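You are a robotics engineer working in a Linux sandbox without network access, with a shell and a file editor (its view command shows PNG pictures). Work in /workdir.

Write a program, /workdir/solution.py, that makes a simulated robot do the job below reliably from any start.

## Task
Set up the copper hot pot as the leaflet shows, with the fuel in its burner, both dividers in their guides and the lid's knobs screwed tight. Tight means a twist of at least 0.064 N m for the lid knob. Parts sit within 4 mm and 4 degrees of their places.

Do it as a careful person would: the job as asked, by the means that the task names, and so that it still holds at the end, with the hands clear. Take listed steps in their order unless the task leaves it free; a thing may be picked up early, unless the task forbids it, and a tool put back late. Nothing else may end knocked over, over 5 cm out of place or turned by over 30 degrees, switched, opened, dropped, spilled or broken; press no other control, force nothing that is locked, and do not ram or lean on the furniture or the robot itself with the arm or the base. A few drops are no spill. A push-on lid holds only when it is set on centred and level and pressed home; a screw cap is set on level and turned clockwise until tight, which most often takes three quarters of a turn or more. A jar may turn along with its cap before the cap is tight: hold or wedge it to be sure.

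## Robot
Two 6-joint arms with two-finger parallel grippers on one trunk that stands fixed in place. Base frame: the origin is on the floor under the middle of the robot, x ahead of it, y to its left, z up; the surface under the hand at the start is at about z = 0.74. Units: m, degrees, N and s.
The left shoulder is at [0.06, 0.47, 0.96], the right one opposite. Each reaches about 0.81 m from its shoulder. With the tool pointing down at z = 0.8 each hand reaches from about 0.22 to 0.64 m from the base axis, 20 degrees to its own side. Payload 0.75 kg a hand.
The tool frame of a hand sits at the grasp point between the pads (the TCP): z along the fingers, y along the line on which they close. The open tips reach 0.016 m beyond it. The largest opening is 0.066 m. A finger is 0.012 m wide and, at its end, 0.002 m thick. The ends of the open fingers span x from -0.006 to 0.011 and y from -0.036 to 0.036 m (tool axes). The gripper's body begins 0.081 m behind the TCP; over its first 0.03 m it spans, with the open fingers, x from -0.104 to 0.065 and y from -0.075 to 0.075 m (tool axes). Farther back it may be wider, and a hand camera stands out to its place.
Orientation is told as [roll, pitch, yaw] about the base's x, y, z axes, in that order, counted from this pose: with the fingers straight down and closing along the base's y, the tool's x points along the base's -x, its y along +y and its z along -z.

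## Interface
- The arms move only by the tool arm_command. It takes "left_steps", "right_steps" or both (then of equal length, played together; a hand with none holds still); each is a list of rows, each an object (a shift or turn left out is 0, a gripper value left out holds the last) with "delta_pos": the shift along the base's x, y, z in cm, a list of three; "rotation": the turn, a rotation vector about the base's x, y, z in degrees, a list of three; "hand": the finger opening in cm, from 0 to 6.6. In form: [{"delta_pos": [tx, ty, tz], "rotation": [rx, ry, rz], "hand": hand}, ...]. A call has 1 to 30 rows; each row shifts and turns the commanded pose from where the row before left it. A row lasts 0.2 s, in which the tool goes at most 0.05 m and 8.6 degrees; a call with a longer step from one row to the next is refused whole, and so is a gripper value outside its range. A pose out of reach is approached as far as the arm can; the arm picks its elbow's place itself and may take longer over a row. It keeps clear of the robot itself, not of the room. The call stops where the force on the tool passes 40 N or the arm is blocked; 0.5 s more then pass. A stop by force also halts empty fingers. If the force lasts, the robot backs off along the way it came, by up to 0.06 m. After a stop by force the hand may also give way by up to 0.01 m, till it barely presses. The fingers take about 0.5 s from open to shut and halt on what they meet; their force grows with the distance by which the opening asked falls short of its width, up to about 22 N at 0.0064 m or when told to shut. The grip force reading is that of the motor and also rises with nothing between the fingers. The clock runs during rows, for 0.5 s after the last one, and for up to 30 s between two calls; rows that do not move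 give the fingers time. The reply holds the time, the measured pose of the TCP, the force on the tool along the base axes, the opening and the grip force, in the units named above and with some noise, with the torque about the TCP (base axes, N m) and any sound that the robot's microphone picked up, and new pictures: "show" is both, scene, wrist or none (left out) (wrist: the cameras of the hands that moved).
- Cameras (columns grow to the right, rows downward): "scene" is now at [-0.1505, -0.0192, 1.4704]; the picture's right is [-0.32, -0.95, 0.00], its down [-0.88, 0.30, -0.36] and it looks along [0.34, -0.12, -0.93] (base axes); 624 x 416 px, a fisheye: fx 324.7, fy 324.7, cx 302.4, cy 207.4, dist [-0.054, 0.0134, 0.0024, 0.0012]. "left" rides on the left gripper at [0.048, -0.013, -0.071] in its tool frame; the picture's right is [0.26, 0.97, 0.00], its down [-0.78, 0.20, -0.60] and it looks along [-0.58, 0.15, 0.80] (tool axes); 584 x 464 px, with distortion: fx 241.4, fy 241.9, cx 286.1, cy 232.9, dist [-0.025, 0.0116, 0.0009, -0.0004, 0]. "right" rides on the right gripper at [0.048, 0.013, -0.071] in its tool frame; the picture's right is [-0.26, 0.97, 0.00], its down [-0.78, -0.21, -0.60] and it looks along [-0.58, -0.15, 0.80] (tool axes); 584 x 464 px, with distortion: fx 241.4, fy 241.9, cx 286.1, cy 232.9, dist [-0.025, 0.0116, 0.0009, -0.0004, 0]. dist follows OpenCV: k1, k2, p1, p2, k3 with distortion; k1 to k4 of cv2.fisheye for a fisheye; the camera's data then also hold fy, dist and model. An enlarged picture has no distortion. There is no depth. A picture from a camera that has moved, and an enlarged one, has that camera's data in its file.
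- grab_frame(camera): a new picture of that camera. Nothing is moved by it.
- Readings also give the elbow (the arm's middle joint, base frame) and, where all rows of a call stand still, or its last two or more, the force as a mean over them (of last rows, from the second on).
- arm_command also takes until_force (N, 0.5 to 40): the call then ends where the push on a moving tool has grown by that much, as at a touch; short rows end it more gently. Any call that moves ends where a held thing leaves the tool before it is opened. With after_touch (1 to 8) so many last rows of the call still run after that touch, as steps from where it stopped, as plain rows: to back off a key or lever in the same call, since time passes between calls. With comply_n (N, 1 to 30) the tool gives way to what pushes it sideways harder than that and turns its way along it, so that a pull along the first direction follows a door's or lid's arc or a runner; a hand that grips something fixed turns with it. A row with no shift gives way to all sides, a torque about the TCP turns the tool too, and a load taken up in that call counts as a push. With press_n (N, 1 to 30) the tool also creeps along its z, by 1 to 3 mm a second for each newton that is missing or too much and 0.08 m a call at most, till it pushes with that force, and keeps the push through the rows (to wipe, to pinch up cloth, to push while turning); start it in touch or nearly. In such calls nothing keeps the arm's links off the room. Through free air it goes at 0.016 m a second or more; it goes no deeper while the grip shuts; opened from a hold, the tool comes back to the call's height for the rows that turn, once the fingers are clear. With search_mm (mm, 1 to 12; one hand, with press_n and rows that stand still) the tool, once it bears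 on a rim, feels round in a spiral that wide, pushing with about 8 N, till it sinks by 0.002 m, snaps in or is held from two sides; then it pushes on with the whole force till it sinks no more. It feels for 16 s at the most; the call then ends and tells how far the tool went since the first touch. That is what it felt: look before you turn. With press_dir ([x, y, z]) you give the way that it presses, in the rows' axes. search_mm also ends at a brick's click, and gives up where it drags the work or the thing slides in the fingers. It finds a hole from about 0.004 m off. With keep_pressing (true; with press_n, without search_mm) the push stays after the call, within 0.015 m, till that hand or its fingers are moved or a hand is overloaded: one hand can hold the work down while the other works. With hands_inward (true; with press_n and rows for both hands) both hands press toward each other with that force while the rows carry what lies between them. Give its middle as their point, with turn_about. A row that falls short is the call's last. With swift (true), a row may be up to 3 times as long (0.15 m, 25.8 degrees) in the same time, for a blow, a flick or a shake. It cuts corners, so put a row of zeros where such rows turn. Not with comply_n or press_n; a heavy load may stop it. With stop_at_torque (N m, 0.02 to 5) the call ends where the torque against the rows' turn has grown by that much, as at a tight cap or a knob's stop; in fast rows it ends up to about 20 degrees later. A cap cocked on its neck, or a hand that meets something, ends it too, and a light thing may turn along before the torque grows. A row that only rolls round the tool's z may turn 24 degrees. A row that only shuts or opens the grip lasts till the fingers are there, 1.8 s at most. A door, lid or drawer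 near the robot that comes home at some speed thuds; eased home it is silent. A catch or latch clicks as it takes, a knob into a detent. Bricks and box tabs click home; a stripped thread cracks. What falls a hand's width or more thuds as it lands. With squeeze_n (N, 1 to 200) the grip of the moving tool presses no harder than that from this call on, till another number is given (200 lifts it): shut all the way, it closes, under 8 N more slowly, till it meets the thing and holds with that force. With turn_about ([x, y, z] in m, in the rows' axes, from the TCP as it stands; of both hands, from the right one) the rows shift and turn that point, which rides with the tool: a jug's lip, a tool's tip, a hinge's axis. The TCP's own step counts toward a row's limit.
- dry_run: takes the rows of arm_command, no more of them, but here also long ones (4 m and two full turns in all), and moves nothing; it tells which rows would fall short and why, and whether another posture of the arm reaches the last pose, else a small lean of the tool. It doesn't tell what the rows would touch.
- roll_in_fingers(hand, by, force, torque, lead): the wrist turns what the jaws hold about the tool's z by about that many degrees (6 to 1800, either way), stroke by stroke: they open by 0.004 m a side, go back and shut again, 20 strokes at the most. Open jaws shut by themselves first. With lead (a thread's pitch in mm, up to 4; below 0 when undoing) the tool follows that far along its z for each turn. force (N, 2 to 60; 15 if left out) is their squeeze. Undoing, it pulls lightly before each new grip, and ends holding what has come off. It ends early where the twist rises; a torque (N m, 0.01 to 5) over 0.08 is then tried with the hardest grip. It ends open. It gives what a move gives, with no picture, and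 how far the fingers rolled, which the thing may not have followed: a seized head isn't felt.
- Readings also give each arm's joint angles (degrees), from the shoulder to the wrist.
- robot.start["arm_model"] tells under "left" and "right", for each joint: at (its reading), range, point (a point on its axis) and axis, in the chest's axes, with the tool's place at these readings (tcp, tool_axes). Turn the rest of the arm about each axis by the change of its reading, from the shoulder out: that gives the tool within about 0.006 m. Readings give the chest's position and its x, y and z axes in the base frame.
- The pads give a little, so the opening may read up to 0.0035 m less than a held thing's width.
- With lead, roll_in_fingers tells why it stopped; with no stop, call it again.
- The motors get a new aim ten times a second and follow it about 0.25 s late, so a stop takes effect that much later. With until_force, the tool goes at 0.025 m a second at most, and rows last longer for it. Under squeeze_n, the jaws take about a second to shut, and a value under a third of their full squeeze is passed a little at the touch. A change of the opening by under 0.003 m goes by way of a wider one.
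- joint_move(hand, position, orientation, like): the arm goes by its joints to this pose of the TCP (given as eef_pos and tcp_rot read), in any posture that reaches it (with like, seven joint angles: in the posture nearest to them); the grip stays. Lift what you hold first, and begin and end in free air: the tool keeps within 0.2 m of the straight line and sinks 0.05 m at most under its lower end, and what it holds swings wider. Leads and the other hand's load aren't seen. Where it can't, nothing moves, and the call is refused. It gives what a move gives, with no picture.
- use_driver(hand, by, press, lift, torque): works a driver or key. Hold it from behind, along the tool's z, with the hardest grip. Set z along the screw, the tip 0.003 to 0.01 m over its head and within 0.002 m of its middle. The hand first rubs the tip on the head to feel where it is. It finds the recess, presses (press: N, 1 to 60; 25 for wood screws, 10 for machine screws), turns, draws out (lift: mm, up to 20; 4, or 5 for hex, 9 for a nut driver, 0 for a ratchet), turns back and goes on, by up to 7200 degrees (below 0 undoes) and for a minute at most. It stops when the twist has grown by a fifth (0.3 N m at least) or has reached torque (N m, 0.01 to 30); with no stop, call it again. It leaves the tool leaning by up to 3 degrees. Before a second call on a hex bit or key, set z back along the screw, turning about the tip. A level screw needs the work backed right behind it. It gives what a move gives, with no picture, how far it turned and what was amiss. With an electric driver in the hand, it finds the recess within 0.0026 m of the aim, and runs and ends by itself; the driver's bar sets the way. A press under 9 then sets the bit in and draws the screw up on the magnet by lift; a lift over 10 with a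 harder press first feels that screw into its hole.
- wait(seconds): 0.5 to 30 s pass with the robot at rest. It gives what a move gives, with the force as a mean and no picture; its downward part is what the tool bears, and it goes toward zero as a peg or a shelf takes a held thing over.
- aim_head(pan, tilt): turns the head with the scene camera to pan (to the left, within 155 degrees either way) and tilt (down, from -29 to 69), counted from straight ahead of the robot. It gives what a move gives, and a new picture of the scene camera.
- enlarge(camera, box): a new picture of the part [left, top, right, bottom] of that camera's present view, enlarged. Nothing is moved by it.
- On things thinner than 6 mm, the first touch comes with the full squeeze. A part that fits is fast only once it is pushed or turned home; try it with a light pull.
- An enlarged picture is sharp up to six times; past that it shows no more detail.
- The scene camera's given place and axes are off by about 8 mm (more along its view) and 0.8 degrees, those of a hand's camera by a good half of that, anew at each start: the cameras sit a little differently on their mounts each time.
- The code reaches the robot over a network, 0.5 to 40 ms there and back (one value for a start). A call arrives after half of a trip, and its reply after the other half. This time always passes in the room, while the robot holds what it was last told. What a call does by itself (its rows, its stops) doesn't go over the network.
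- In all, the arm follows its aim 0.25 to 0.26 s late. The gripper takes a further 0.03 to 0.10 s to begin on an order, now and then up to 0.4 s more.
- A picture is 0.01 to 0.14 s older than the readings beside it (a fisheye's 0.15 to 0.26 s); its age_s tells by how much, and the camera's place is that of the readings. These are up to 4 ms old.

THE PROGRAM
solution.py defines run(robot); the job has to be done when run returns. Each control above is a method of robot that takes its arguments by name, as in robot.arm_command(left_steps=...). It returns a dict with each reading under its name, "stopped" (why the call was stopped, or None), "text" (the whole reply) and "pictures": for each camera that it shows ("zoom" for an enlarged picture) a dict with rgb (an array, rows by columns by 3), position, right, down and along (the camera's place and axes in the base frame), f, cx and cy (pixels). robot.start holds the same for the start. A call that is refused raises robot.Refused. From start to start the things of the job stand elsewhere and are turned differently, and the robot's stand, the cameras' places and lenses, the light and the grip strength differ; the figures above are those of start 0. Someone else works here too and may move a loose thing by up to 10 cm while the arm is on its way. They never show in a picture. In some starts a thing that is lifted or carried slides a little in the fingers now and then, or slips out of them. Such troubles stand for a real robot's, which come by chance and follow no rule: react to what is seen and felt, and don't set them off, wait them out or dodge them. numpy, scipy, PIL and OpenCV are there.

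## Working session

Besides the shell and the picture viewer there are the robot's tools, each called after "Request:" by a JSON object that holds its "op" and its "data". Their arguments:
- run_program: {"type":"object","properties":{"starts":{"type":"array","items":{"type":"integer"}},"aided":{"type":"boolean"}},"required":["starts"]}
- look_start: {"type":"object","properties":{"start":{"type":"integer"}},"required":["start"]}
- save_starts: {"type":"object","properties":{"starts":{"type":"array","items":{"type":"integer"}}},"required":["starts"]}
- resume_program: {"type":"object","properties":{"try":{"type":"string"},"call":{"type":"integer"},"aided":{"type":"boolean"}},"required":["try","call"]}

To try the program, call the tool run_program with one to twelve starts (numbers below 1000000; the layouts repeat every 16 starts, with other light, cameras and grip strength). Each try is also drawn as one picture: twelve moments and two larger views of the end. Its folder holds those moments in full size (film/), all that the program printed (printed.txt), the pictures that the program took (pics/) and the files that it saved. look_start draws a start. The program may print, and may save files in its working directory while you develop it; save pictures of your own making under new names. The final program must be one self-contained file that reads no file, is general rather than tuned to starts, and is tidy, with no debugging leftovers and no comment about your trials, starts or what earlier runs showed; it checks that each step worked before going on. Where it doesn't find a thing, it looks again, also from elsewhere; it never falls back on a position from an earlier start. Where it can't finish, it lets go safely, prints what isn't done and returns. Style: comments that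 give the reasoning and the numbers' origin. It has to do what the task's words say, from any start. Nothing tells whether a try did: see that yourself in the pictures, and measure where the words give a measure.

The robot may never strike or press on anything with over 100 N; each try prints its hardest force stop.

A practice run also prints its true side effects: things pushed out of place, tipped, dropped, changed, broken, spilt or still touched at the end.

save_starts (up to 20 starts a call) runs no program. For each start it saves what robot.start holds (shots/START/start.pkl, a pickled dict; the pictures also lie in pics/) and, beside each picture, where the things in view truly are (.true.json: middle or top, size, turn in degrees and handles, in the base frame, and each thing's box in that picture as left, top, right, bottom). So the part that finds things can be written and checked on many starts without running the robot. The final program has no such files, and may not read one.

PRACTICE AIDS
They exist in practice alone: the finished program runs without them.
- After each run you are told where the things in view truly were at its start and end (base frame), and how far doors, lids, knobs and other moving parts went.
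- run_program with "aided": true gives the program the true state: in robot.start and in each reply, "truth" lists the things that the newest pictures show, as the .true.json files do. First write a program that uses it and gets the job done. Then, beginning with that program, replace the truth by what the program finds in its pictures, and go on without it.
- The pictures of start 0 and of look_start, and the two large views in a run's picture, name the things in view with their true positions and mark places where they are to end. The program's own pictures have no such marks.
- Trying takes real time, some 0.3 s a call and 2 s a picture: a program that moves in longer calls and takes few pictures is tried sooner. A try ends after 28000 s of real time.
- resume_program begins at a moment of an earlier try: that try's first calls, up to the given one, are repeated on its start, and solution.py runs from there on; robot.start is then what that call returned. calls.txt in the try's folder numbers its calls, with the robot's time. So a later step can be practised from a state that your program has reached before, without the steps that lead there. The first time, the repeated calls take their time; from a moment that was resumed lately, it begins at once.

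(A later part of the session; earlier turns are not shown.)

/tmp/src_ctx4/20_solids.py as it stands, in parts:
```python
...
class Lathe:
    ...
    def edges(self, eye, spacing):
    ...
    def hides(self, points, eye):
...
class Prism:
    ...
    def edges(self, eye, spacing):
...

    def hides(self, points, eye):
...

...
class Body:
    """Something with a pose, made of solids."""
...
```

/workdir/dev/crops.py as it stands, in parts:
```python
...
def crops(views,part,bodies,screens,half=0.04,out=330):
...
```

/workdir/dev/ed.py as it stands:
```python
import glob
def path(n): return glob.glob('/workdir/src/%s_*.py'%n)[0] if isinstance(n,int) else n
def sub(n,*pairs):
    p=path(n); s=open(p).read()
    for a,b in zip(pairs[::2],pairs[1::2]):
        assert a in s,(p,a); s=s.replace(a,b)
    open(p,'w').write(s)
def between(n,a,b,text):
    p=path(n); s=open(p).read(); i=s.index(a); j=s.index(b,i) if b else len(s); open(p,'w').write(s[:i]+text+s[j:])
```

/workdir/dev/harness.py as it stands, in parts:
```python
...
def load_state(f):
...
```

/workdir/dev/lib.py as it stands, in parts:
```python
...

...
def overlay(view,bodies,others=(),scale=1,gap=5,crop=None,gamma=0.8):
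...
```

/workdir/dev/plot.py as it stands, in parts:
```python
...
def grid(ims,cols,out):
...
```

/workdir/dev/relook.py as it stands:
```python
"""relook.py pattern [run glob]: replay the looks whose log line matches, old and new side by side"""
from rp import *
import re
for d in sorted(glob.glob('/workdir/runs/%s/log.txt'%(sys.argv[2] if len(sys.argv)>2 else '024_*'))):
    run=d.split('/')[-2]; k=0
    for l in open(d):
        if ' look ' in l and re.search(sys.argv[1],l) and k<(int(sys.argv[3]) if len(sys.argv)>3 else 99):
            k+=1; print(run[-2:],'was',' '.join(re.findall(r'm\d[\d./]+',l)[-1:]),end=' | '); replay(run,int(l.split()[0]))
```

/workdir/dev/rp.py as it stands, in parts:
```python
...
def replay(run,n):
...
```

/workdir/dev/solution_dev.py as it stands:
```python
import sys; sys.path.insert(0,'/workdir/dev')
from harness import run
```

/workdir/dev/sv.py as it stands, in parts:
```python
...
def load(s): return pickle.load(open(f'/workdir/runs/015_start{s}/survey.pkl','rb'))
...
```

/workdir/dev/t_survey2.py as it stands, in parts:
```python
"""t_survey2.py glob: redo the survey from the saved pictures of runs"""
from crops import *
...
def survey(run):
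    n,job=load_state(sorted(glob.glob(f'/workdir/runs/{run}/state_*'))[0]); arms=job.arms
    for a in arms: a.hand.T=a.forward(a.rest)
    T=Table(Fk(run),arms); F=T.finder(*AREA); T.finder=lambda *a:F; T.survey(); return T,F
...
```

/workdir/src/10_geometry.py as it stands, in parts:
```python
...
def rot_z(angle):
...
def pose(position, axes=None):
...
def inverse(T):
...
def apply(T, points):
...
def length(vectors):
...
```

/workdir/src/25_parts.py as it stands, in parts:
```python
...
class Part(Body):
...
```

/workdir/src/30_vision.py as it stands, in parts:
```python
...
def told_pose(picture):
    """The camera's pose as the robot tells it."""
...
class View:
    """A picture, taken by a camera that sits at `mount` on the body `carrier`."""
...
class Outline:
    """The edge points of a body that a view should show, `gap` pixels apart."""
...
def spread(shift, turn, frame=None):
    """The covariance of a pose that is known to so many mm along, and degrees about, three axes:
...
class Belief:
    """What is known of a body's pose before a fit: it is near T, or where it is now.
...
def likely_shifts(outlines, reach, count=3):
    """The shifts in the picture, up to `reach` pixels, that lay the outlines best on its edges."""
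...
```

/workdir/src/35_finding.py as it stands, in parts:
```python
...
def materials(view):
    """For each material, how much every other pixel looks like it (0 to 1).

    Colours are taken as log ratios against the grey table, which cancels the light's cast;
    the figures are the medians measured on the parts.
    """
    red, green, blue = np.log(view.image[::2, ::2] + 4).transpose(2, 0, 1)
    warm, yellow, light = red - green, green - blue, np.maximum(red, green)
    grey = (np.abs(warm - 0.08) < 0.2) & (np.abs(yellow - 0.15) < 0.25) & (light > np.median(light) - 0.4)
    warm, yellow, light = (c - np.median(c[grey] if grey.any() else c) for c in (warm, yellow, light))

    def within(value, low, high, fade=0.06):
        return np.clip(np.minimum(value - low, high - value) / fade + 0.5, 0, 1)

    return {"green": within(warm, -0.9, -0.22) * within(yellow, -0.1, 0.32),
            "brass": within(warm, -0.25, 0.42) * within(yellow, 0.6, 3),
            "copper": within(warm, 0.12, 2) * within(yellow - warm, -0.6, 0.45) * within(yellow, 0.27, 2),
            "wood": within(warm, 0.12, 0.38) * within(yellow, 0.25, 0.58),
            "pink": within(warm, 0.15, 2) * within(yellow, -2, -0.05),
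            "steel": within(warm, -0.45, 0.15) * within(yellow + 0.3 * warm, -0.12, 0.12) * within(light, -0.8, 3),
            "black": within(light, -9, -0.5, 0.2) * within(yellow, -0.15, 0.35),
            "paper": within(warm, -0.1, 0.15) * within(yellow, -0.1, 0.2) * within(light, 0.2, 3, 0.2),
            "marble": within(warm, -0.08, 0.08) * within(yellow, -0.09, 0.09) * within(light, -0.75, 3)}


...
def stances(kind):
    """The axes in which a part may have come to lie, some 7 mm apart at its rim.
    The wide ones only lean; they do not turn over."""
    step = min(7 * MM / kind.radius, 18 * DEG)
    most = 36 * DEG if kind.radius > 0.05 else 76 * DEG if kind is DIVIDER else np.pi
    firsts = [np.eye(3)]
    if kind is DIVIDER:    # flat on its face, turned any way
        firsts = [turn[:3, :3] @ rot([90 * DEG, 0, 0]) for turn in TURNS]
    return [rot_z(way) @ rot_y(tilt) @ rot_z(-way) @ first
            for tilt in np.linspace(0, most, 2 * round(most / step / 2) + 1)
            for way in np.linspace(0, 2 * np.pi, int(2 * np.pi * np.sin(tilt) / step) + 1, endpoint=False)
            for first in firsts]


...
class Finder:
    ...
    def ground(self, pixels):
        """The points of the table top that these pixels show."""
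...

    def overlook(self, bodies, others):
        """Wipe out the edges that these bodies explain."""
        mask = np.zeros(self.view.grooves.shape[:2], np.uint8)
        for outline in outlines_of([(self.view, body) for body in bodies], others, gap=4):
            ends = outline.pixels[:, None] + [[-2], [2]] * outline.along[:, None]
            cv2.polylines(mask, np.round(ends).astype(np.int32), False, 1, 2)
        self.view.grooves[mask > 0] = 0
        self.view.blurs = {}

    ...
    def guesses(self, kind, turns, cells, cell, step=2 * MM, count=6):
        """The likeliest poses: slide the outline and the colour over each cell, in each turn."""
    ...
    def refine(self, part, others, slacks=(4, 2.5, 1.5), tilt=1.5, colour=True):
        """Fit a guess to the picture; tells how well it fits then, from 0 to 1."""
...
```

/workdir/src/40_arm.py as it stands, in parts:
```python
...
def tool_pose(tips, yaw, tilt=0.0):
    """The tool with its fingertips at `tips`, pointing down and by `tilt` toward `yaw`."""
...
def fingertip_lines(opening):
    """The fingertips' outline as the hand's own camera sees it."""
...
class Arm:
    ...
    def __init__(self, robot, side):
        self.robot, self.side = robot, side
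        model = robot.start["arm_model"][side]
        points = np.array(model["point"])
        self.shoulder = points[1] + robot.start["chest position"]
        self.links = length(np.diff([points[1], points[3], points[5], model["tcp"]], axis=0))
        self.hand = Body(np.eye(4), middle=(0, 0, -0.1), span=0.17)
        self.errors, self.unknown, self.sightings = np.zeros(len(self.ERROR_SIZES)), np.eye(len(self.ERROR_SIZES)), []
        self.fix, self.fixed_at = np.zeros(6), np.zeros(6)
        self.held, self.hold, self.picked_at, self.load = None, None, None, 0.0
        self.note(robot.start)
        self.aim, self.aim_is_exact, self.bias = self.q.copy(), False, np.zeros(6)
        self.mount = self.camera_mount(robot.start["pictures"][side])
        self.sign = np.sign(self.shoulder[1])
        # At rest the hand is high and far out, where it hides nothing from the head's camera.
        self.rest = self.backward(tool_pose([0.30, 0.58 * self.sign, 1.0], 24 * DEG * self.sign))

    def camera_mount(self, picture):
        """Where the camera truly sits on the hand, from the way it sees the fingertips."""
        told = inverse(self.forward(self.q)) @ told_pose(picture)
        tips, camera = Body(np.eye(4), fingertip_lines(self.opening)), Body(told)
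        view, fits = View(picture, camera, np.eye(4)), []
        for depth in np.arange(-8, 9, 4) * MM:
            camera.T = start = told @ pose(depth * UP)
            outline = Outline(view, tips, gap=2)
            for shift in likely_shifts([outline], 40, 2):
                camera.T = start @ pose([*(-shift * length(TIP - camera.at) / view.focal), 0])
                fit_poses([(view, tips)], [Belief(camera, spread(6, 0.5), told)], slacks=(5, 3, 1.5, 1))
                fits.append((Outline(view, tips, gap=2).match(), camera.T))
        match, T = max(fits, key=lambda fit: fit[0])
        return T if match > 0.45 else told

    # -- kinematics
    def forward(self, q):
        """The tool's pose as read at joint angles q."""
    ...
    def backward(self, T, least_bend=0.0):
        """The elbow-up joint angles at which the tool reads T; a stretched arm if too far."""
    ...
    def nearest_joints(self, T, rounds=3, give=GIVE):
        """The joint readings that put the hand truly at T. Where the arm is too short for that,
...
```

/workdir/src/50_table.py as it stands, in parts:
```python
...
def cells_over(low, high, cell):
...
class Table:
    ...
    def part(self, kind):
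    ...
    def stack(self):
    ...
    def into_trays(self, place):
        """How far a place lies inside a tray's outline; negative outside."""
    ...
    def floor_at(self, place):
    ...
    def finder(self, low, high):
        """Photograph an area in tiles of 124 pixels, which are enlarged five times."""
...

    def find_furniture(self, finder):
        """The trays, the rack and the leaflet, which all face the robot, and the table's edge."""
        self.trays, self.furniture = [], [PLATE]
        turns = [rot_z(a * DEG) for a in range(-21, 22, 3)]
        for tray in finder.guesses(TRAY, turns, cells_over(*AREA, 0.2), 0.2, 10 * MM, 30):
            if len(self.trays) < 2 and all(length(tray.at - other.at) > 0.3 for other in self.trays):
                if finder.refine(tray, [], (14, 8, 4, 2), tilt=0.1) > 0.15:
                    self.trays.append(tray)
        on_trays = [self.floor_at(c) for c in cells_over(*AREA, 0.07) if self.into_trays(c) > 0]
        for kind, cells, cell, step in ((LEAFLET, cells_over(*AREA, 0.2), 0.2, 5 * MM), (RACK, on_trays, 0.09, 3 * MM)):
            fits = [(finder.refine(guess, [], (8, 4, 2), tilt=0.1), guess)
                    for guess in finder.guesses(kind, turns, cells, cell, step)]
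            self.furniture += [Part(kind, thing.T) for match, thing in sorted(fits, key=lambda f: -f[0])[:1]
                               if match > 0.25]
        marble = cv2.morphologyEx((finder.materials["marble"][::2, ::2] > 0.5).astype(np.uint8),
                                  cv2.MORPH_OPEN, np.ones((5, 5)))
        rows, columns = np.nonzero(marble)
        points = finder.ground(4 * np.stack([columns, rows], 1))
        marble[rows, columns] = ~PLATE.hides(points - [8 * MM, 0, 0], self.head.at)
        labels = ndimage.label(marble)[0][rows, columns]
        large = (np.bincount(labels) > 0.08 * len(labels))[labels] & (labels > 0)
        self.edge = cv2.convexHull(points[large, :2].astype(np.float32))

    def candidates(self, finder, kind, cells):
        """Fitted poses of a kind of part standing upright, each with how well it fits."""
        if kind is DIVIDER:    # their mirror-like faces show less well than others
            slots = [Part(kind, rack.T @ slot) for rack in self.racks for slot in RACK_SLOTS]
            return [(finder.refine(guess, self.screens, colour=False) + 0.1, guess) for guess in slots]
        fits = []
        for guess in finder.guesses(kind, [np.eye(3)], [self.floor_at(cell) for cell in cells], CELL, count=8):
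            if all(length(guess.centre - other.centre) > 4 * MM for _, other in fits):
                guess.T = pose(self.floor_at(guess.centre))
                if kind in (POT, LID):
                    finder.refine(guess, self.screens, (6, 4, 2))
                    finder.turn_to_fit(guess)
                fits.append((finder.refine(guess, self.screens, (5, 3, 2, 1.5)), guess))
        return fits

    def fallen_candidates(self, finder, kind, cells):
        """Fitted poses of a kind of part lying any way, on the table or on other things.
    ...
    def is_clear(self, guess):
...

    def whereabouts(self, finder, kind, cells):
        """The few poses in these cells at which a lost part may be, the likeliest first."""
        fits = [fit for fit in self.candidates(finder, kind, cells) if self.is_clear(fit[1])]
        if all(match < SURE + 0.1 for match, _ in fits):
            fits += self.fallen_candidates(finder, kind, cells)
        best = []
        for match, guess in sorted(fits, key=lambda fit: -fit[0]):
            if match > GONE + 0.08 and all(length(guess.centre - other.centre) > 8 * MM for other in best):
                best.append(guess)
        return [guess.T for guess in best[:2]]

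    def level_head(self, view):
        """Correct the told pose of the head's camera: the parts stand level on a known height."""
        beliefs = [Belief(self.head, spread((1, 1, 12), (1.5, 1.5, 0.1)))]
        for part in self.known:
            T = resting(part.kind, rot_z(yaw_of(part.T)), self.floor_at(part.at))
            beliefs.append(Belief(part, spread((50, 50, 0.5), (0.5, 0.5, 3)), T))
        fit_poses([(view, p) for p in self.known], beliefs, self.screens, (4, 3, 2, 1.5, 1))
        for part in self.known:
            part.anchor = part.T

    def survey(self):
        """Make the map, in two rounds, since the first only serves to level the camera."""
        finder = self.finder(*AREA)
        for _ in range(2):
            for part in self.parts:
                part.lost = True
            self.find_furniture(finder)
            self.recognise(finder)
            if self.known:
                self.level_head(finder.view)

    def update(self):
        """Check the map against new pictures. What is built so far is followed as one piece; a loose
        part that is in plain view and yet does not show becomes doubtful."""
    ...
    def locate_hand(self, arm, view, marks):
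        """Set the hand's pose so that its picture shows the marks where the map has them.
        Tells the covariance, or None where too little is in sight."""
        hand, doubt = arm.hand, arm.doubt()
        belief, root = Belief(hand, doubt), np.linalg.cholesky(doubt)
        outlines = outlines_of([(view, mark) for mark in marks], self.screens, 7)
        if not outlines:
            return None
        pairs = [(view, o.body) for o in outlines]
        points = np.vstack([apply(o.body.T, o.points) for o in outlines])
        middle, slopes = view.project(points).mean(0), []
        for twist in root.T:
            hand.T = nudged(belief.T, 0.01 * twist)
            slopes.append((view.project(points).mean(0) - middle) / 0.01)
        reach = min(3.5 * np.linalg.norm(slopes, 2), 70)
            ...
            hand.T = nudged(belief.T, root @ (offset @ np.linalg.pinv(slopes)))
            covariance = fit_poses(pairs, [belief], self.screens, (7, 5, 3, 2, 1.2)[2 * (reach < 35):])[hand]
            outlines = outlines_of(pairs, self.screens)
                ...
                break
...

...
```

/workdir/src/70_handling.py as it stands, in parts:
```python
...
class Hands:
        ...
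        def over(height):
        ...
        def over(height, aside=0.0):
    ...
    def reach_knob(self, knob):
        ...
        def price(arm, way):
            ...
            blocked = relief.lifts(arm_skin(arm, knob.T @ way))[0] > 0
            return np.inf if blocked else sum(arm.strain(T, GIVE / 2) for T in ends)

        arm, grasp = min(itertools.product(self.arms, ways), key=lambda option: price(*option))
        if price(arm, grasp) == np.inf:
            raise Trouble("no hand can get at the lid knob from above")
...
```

View /tmp/g.png

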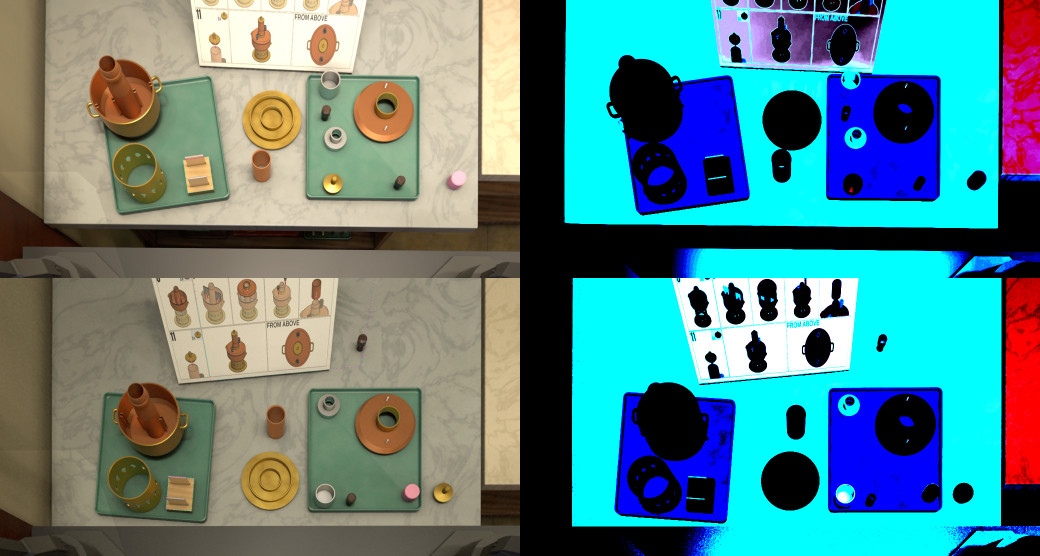

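```bash
cd /workdir; python - <<'E'
import sys; sys.path.insert(0,'/workdir/dev')
from ed import *
sub(35,'''"paper": within(warm, -0.1, 0.15) * within(yellow, -0.1, 0.2) * within(light, 0.2, 3, 0.2),''','''"paper": within(warm, -0.2, 0.15) * within(yellow, -0.3, 0.2) * within(light, 0.17, 3, 0.1),''',
'''    def overlook(self, bodies, others):''','''    def patches(self, name, allowed):
        """Points all over the large patches of a material, leaving out those that are not `allowed`."""
        mask = cv2.morphologyEx((self.materials[name][::2, ::2] > 0.5).astype(np.uint8), cv2.MORPH_OPEN, np.ones((3, 3)))
        rows, columns = np.nonzero(mask)
        points = self.ground(4 * np.stack([columns, rows], 1))
        mask[rows, columns] = allowed(points)
        labels = ndimage.label(cv2.morphologyEx(mask, cv2.MORPH_CLOSE, np.ones((3, 3))))[0][rows, columns]
        return points[(np.bincount(labels) > 0.08 * np.count_nonzero(labels))[labels] & (labels > 0)]

    def overlook(self, bodies, others):''',
'''    most = 36 * DEG if kind.radius > 0.05 else 76 * DEG if kind is DIVIDER else np.pi
''','''    most = DEG * (36 if kind.radius > 0.05 else 76 if kind is DIVIDER else 90 if kind in (FUEL, PIPE) else 180)
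''','''The wide ones only lean; they do not turn over."""''','''The wide ones only lean; the fuel and the pipe are the same either way up."""''')
between(50,'    def find_furniture','    def candidates','''    def find_furniture(self, finder):
        """The table's edge; and the trays, the rack and the leaflet, which all face the robot."""
        marble = finder.patches("marble", lambda points: ~PLATE.hides(points - [8 * MM, 0, 0], self.head.at))
        self.edge = cv2.convexHull(marble[:, :2].astype(np.float32))
        self.trays, self.furniture = [], [PLATE]
        turns = [rot_z(a * DEG) for a in range(-21, 22, 3)]
        for tray in finder.guesses(TRAY, turns, cells_over(*AREA, 0.2), 0.2, 10 * MM, 30):
            if len(self.trays) < 2 and all(length(tray.at - other.at) > 0.3 for other in self.trays):
                if finder.refine(tray, [], (14, 8, 4, 2), tilt=0.1) > 0.15:
                    self.trays.append(tray)
        on_trays = [self.floor_at(c) for c in cells_over(*AREA, 0.07) if self.into_trays(c) > 0]
        # The leaflet is full of lines, so it is looked for only beside the near corners of its white.
        paper = finder.patches("paper", lambda points: (points[:, 0] > 0.5) & (points[:, 1] > marble[:, 1].min() + 0.05))
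        by_paper = [paper[(paper @ [-1, side, 0]).argmax()] - [0, side * 0.21, 0] for side in (-1, 1) if len(paper)]
        for kind, cells, cell in ((LEAFLET, by_paper, 0.07), (RACK, on_trays, 0.09)):
            fits = [(finder.refine(guess, [], (8, 4, 2), tilt=0.1), guess)
                    for guess in finder.guesses(kind, turns, cells, cell, 3 * MM)]
            self.furniture += [Part(kind, thing.T) for match, thing in sorted(fits, key=lambda f: -f[0])[:1]
                               if match > 0.25]

''')
between(50,'    def whereabouts','    def level_head','''    def whereabouts(self, finder, kind, cells):
        """The few poses in these cells at which a lost part may be; first the one that explains most edges."""
        fits = [fit for fit in self.candidates(finder, kind, cells) if self.is_clear(fit[1])]
        if all(match < SURE for match, _ in fits):
            fits += self.fallen_candidates(finder, kind, cells)
        best = []
        for match, guess in sorted(fits, key=lambda fit: (GONE - fit[0]) * len(Outline(finder.view, fit[1]))):
            if match > GONE + 0.08 and all(length(guess.at - other.at) > 8 * MM for other in best):
                best.append(guess)
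        return [guess.T for guess in best[:3]]

''')
sub(50,'''                self.level_head(finder.view)
''','''                self.level_head(finder.view)
        for arm in self.arms:
            arm.wall = self.edge[:, 0, 1].max()
''')
sub(40,'''        # At rest the hand is high and far out, where it hides nothing from the head's camera.
        self.rest = self.backward(tool_pose([0.30, 0.58 * self.sign, 1.0], 24 * DEG * self.sign))
''','''        self.wall = np.inf    # the y of the wall along the table's left end, once that has been seen
        # At rest the hand is high before its shoulder, where it hides nothing from the head's camera.
        self.rest = self.backward(tool_pose([0.29, 0.47 * self.sign, 1.01], 0))
''','''            return np.inf
        q = self.nearest_joints(T, 1, give)''','''            return np.inf
        if T[1, 3] > self.wall - 0.23 and apply(T, HAND_SKIN)[:, 1].max() > self.wall:
            return np.inf
        q = self.nearest_joints(T, 1, give)''')
E
(python dev/t_survey2.py '024_*3[3-9]' > /tmp/o1 &  python dev/t_survey2.py '024_*4?' > /tmp/o2; wait); cat /tmp/o1 /tmp/o2 | cut -c1-3,82-; grep -B7 -A3 -m1 "TROUBLE" runs/024_start39/log.txt | cut -c1-170;  head -32 runs/024_start43/log.txt | cut -c1-130
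```

```text
33 tra86 tra63 lea67 rac88 [('[686.2 87.9]', -5)]
34 tra82 tra70 lea84 rac91 [('[640.1 137.9]', 3)]
35 tra81 tra76 lea82 rac82 [('[652.9 52.1]', 5)]
36 tra88 tra63 lea68 rac86 [('[679.9 75.0]', -4)]
37 tra87 tra67 lea72 rac90 [('[679.3 71.8]', -5)]
38 tra76 tra72 lea76 rac81 [('[712.6 -20.1]', -2)]
39 tra84 tra65 lea59 rac85 [('[713.6 137.1]', -2)]
40 tra79 tra63 lea92 rac89 [('[670.0 36.9]', 1)]
41 tra86 tra77 lea88 rac91 [('[660.6 141.4]', -1)]
42 tra87 tra64 lea71 rac90 [('[641.9 62.5]', 2)]
43 tra81 tra56 lea67 rac80 [('[729.0 110.3]', 7)]
44 tra90 tra77 lea77 rac91 [('[619.9 132.6]', 1)]
363    settle True 8 [-0.1 -0.1 -1.2] 0.2d
365    look hand[0.0 -0.3 0.2] 0.1d | pot m0.73/0.80 d[-0.0 0.0 0.0] | divider m0.78/0.58 tilt0.0 dh[0.0 -0.1 -0.2] 0.1d rel[8.3 50.4 11.2] err[-0.7 0.4 0.2] tt0
368    look hand[-0.2 -0.3 0.2] 0.3d | pot m0.71/0.80 d[-0.3 -0.2 0.3] | divider m0.74/0.64 tilt0.8 dh[-0.5 0.0 0.4] 0.9d rel[8.1 49.9 0.7] err[-0.9 -0.1 -0.3] tt0
372    grip 16.0 -> 15.8
376    look hand[0.1 -0.2 -0.1] 0.1d | divider m0.77/0.00 d[13.1 2.3 -13.8] | divider m0.77/0.00 tilt0.1
376   check divider at[370.9 118.5 802.9] tilt0.1 lost=0 seated=0 rel[54.9 -12.5 -13.6] ([0.337, 0.118, 0.837], 0)
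377 STEP divider t=609 real=1005 cpu=125
377 TROUBLE no hand can get the divider to its place
378 RECOVER
389   update doubtful: []
390 STEP divider t=624 real=1034 cpu=131
16    look hand[0.1 0.0 0.1] 0.0d
18    look hand[-4.1 -13.0 0.3] 2.8d
20    look hand[-4.8 0.6 0.4] 0.9d
22    look hand[-0.1 -1.0 -0.1] 0.5d
24    look hand[0.9 0.8 1.2] 0.5d
27    look hand[-0.5 -11.5 -10.1] 5.7d
29    look hand[-2.5 -2.0 0.2] 0.6d
31    look hand[7.7 -0.9 4.2] 1.3d
33    look hand[-0.1 -4.8 0.9] 0.5d
35    look hand[0.9 1.1 0.3] 0.6d
36 STEP base t=90 real=364 cpu=50
36   take left cup [396.1 184.0 740.0] 5/0
38    look hand[0.5 -0.6 -0.2] 0.3d | cup m0.75 d[0.1 0.6 -0.1]
40    look hand[0.7 -0.6 -0.0] 0.1d | cup m0.76 d[0.2 0.2 0.0]
41    settle True 1 [0.5 0.3 0.2] 0.2d
43    look hand[-0.0 0.1 0.0] 0.1d | cup m0.68 d[0.1 -0.1 -0.0]
46    settle True 3 [0.3 -0.2 -0.2] 0.2d
47    grip 0.0 -> 0.0
48    grip 64.0 -> 64.0
48 TROUBLE the fingers missed the burner cup
49 RECOVER
60   update doubtful: ['cup']
63    look hand[-2.2 -2.7 0.1] 0.2d | cup m0.13/0.05 d[-1.6 0.3 2.0] | cup m0.13/0.05 tilt2.4
63   check cup at[394.8 184.9 741.9] tilt2.4 lost=1 seated=0 rel[-141.4 44.5 -4.1] ([0.401, 0.226, 0.754], 0)
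64 SEARCH cup [394.8 184.9 741.9]
75   whereabouts 14 [('[396.9 212.0 739.4]', 0), ('[377.3 203.9 780.2]', 140)] 10s
78    look hand[0.9 0.1 0.7] 0.1d | cup m0.60/0.69 d[-0.2 0.0 0.7] | cup m0.60/0.69 tilt0.2
78   check cup at[396.7 212.0 740.0] tilt0.0 lost=0 seated=0 rel[-142.6 67.7 -6.1] ([0.401, 0.226, 0.754], 0)
79 STEP base t=157 real=514 cpu=74
79   take left cup [396.7 212.0 740.0] 11/0
81    look hand[0.8 0.4 -0.2] 0.1d | cup m0.74 d[-0.1 -0.3 -0.1]
83    look hand[0.4 0.2 -0.1] 0.1d | cup m0.71 d[0.1 0.1 -0.1]
```

```bash
cd /workdir; cat > /tmp/c.py <<'E'
import sys; sys.path.insert(0,'/workdir/dev')
from crops import *
for d in sorted(glob.glob('/workdir/runs/024_*')):
    n,job=load_state(sorted(glob.glob(d+'/state_*'))[0]); print(d[-2:],[f1(a.mount[:3,3]) for a in job.arms],end='; ')
T,arm,views=replay('024_start43',43)
tips=Body(arm.hand.T,fingertip_lines(arm.opening))
p=dict(json.load(open('/workdir/runs/024_start43/pics/000_left.json')),rgb=np.array(Image.open('/workdir/runs/024_start43/pics/000_left.png').convert('RGB')))
grid([overlay(views[0],[tips,T.part(CUP)],gap=3),overlay(View(p,Body(arm.mount),np.eye(4)),[Body(np.eye(4),fingertip_lines(.0659))],gap=3)],2,'/tmp/g.png')
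E
python /tmp/c.py
```

```text
33 ['[48.8 -5.7 -63.5]', '[45.3 14.3 -70.1]']; 34 ['[51.8 -13.7 -70.9]', '[52.8 13.5 -80.7]']; 35 ['[45.8 -10.4 -72.2]', '[50.2 12.2 -73.6]']; 36 ['[55.4 -15.8 -77.7]', '[44.8 17.7 -72.0]']; 37 ['[53.0 -13.4 -81.4]', '[52.8 10.8 -73.3]']; 38 ['[54.2 -10.2 -75.3]', '[53.6 10.7 -81.4]']; 39 ['[48.5 -15.4 -68.9]', '[50.3 12.7 -73.6]']; 40 ['[50.4 -13.4 -76.0]', '[54.8 15.0 -72.9]']; 41 ['[46.1 -10.1 -59.9]', '[55.1 7.5 -73.7]']; 42 ['[50.5 -11.1 -71.7]', '[48.4 11.7 -69.6]']; 43 ['[46.2 -12.7 -66.5]', '[54.3 10.8 -72.6]']; 44 ['[51.4 -9.7 -74.8]', '[39.2 10.6 -61.8]']; 43    look hand[-0.0 0.1 0.0] 0.1d | cup m0.68 d[0.1 -0.1 -0.0]
```

View /tmp/g.png

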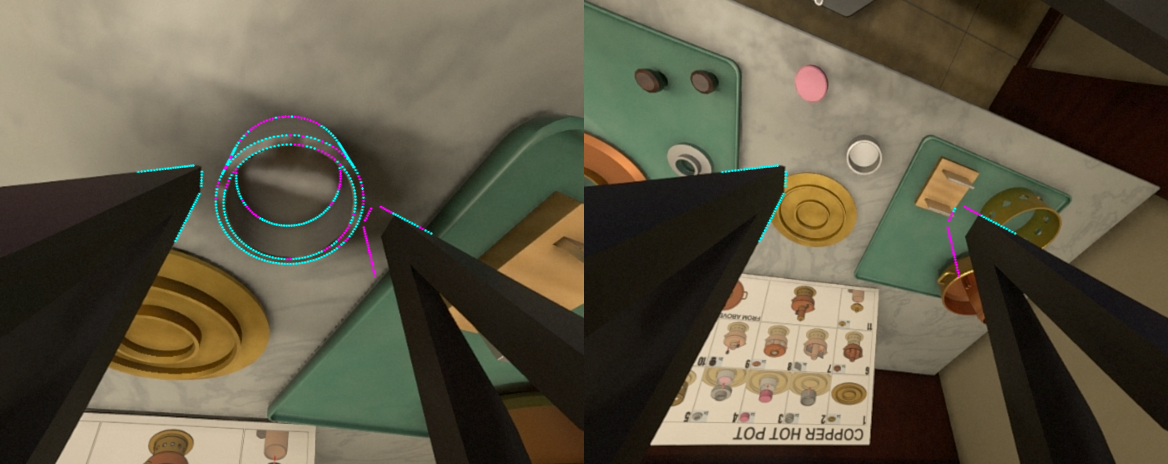

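```bash
cd /workdir; python - <<'E'
import sys; sys.path.insert(0,'/workdir/dev')
from ed import *
sub(40,'''        for depth in np.arange(-8, 9, 4) * MM:
''','''        belief = Belief(camera, spread((6, 6, 10), 0.5, pose(0, told[:3, :3])))
        for depth in np.arange(-27, 28, 3) * MM:
''','''likely_shifts([outline], 40, 2)''','''likely_shifts([outline], 50, 2)''',
'''[Belief(camera, spread(6, 0.5), told)]''','''[belief]''','''        match, T = max(fits, key=lambda fit: fit[0])
        return T if match > 0.45 else told
''','''        return max(fits, key=lambda fit: fit[0])[1]
''')
E
ls shots | tr '\n' ' '; cat > dev/t_mount.py <<'E'
from lib import *
class R: pass
for f in sorted(glob.glob('/workdir/shots/%s/start.pkl'%sys.argv[1])):
    r=R(); r.start=pickle.load(open(f,'rb')); s=f.split('/')[-2]; t=time.time()
    for h in('left','right'):
        a=Arm(r,h); p=r.start['pictures'][h]; told=inverse(a.forward(a.q))@told_pose(p); d=inverse(told)@a.mount
        s+=' %.2f %s'%(Outline(View(p,Body(a.mount),np.eye(4)),Body(np.eye(4),fingertip_lines(a.opening)),gap=2).match(),np.round(d[:3,3]/MM).astype(int).tolist())
    print(s.replace(', ',','),end=' | ')
print(time.time()-t)
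E
cd dev; python t_mount.py '*'
```

```text
0 1 10 11 12 13 14 15 2 3 4 5 6 7 8 9 0 0.95 [-4,-6,7] 0.84 [0,4,-1] | 1 0.91 [0,4,-3] 0.98 [2,-2,-3] | 10 0.87 [-5,5,-4] 0.93 [0,-4,4] | 11 0.96 [2,3,2] 0.92 [2,-3,1] | 12 0.82 [2,1,11] 0.92 [-2,-2,-9] | 13 0.91 [-2,0,0] 0.96 [2,2,4] | 14 0.91 [0,2,-5] 0.93 [1,5,-1] | 15 0.85 [-1,-2,-5] 0.94 [-4,2,2] | 2 0.96 [-4,3,-2] 0.92 [-1,-3,5] | 3 0.85 [-3,-1,-5] 0.90 [2,-1,-2] | 4 0.79 [-3,-3,0] 0.88 [1,-5,-3] | 5 0.91 [3,3,1] 0.95 [1,3,5] | 6 0.97 [-2,1,-3] 0.93 [2,2,-6] | 7 0.89 [0,1,-3] 0.89 [-5,-5,8] | 8 0.85 [2,2,-7] 0.93 [0,3,9] | 9 0.93 [-2,0,-2] 0.87 [-5,-1,0] | 1.254159927368164
```

Request:
{"op": "save_starts", "data": {"starts": [43,101,102,103,104,105,106,107,108,109,110,111,112,113,114,115,116,117,118,119]}}

```text
shots/43: start.pkl, pics/000_scene.true.json, pics/000_right.true.json, pics/000_left.true.json
shots/101: start.pkl, pics/000_scene.true.json, pics/000_right.true.json, pics/000_left.true.json
shots/102: start.pkl, pics/000_scene.true.json, pics/000_right.true.json, pics/000_left.true.json
shots/103: start.pkl, pics/000_scene.true.json, pics/000_right.true.json, pics/000_left.true.json
shots/104: start.pkl, pics/000_scene.true.json, pics/000_right.true.json, pics/000_left.true.json
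shots/105: start.pkl, pics/000_scene.true.json, pics/000_right.true.json, pics/000_left.true.json
shots/106: start.pkl, pics/000_scene.true.json, pics/000_right.true.json, pics/000_left.true.json
shots/107: start.pkl, pics/000_scene.true.json, pics/000_right.true.json, pics/000_left.true.json
shots/108: start.pkl, pics/000_scene.true.json, pics/000_right.true.json, pics/000_left.true.json
shots/109: start.pkl, pics/000_scene.true.json, pics/000_right.true.json, pics/000_left.true.json
shots/110: start.pkl, pics/000_scene.true.json, pics/000_right.true.json, pics/000_left.true.json
shots/111: start.pkl, pics/000_scene.true.json, pics/000_right.true.json, pics/000_left.true.json
shots/112: start.pkl, pics/000_scene.true.json, pics/000_right.true.json, pics/000_left.true.json
shots/113: start.pkl, pics/000_scene.true.json, pics/000_right.true.json, pics/000_left.true.json
shots/114: start.pkl, pics/000_scene.true.json, pics/000_right.true.json, pics/000_left.true.json
shots/115: start.pkl, pics/000_scene.true.json, pics/000_right.true.json, pics/000_left.true.json
shots/116: start.pkl, pics/000_scene.true.json, pics/000_right.true.json, pics/000_left.true.json
shots/117: start.pkl, pics/000_scene.true.json, pics/000_right.true.json, pics/000_left.true.json
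shots/118: start.pkl, pics/000_scene.true.json, pics/000_right.true.json, pics/000_left.true.json
shots/119: start.pkl, pics/000_scene.true.json, pics/000_right.true.json, pics/000_left.true.json
```

```bash
cd /workdir/dev; python t_mount.py '43'; python t_mount.py '1??'
cd ..; grep -B4 -A1 "TROUBLE the divider is not" runs/024_start36/log.txt | cut -c1-150 | head -12; grep -h "check divider" runs/024_start36/log.txt | cut -c1-130
```

```text
43 0.91 [-4,-5,16] 0.91 [-4,-2,-4] | 1.1779251098632812
101 0.84 [1,1,3] 0.94 [3,0,-3] | 102 0.89 [-2,0,11] 0.87 [0,-4,-5] | 103 0.90 [0,6,4] 0.93 [-8,-1,5] | 104 0.92 [0,-1,1] 0.91 [0,-6,12] | 105 0.78 [5,-1,8] 0.90 [5,4,-6] | 106 0.88 [-2,-6,-7] 0.93 [-4,1,-1] | 107 0.90 [0,-1,-8] 0.98 [6,-4,-5] | 108 0.77 [-3,-4,-1] 0.93 [-1,1,9] | 109 0.87 [-1,1,2] 0.94 [0,1,4] | 110 0.86 [-1,2,1] 0.94 [2,-3,-4] | 111 0.86 [-2,7,-4] 0.89 [-6,0,-3] | 112 0.92 [3,0,-4] 0.89 [6,4,10] | 113 0.88 [1,-3,4] 0.99 [1,4,-5] | 114 0.90 [0,-3,1] 0.94 [4,3,3] | 115 0.90 [3,-2,4] 0.91 [-1,-2,-9] | 116 0.90 [3,1,3] 0.91 [0,1,0] | 117 0.87 [0,3,1] 0.95 [1,1,6] | 118 0.79 [0,5,-9] 0.94 [-2,-2,4] | 119 0.86 [1,1,-2] 0.93 [4,0,1] | 0.8801705837249756
436 STEP divider t=752 real=1227 cpu=150
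436   take left divider [341.2 113.4 820.4] -95/10
438    look hand[1.8 -1.3 0.2] 0.5d | divider m0.48 d[0.9 3.1 -0.1]
440    look hand[0.3 -0.2 -0.2] 0.1d | divider m0.30 d[-0.2 2.5 -0.0]
441 TROUBLE the divider is not where it was
442 RECOVER
--
456   check divider at[340.7 121.6 821.3] tilt3.5 lost=0 seated=0 rel[59.2 4.6 5.2] ([0.343, 0.124, 0.837], 0)
457 STEP divider t=783 real=1272 cpu=156
457   take left divider [340.7 121.6 821.3] -90/17
459    look hand[-0.3 -1.3 -0.3] 0.2d | divider m0.32 d[0.3 0.3 0.0]
460 TROUBLE the divider is not where it was
343   check divider at[344.7 106.5 824.1] tilt0.4 lost=0 seated=0 rel[45.6 5.1 8.1] ([0.349, 0.122, 0.837], 0)
388   check divider at[344.7 112.2 818.9] tilt1.3 lost=0 seated=0 rel[50.4 2.4 3.4] ([0.345, 0.124, 0.837], 0)
435   check divider at[341.2 113.4 820.4] tilt1.5 lost=0 seated=0 rel[51.0 2.7 4.4] ([0.343, 0.124, 0.837], 0)
456   check divider at[340.7 121.6 821.3] tilt3.5 lost=0 seated=0 rel[59.2 4.6 5.2] ([0.343, 0.124, 0.837], 0)
475   check divider at[343.9 119.4 816.9] tilt2.4 lost=0 seated=0 rel[57.3 0.5 0.7] ([0.343, 0.124, 0.837], 0)
523   check divider at[343.3 112.9 819.6] tilt1.2 lost=0 seated=0 rel[50.7 2.5 4.0] ([0.344, 0.124, 0.837], 0)
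542   check divider at[344.4 119.6 818.4] tilt0.6 lost=0 seated=0 rel[58.0 1.3 2.1] ([0.344, 0.124, 0.837], 0)
595   check divider at[344.9 113.3 816.1] tilt0.0 lost=0 seated=1 rel[51.3 -1.2 0.0] ([0.342, 0.126, 0.837], 0)
655   check divider at[329.4 10.4 821.0] tilt3.1 lost=0 seated=0 rel[-52.8 3.9 5.0] ([0.334, 0.023, 0.837], 0)
693   check divider at[330.5 12.3 816.2] tilt0.0 lost=0 seated=1 rel[-50.9 -1.0 0.0] ([0.332, 0.024, 0.837], 0)
```

```bash
cd /workdir; cat > /tmp/c.py <<'E'
import sys; sys.path.insert(0,'/workdir/dev')
from crops import *
ims=[]
for run,n in (('024_start36',343),('024_start36',655),('024_start39',376)):
    T,arm,views=replay(run,n); pot=T.part(POT); f=min((p for p in T.parts if p.kind is DIVIDER and not p.seated),key=lambda p:length(p.at-pot.at))
    ims+=crops(views,f,[f],T.screens,.05,300)
    f.T=min((pot.T@t@pose(DIVIDER.seat) for t in TURNS[::12]),key=lambda X:length(X[:3,3]-f.at)); ims+=crops(views,f,[f],T.screens,.05,300); print([Outline(v,f,T.screens).match() for v in views])
grid(ims,4,'/tmp/g.png')
E
python /tmp/c.py
```

```text
343    look hand[-0.1 0.4 -0.3] 0.1d | divider m0.51/0.76 d[-5.7 -3.7 7.9] | divider m0.51/0.76 tilt0.4
[0.5923949223837743, 0.5425323178989807]
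655    look hand[0.4 -0.1 -0.1] 0.2d | divider m0.66/0.00 d[-4.4 -0.5 5.4] | divider m0.66/0.00 tilt3.1
[0.4661228195570455, 0.0]
376    look hand[0.1 -0.1 -0.1] 0.1d | divider m0.77/0.00 d[13.1 2.3 -13.8] | divider m0.77/0.00 tilt0.1
[0.5440753880675473, 0.3106482424521467]
```

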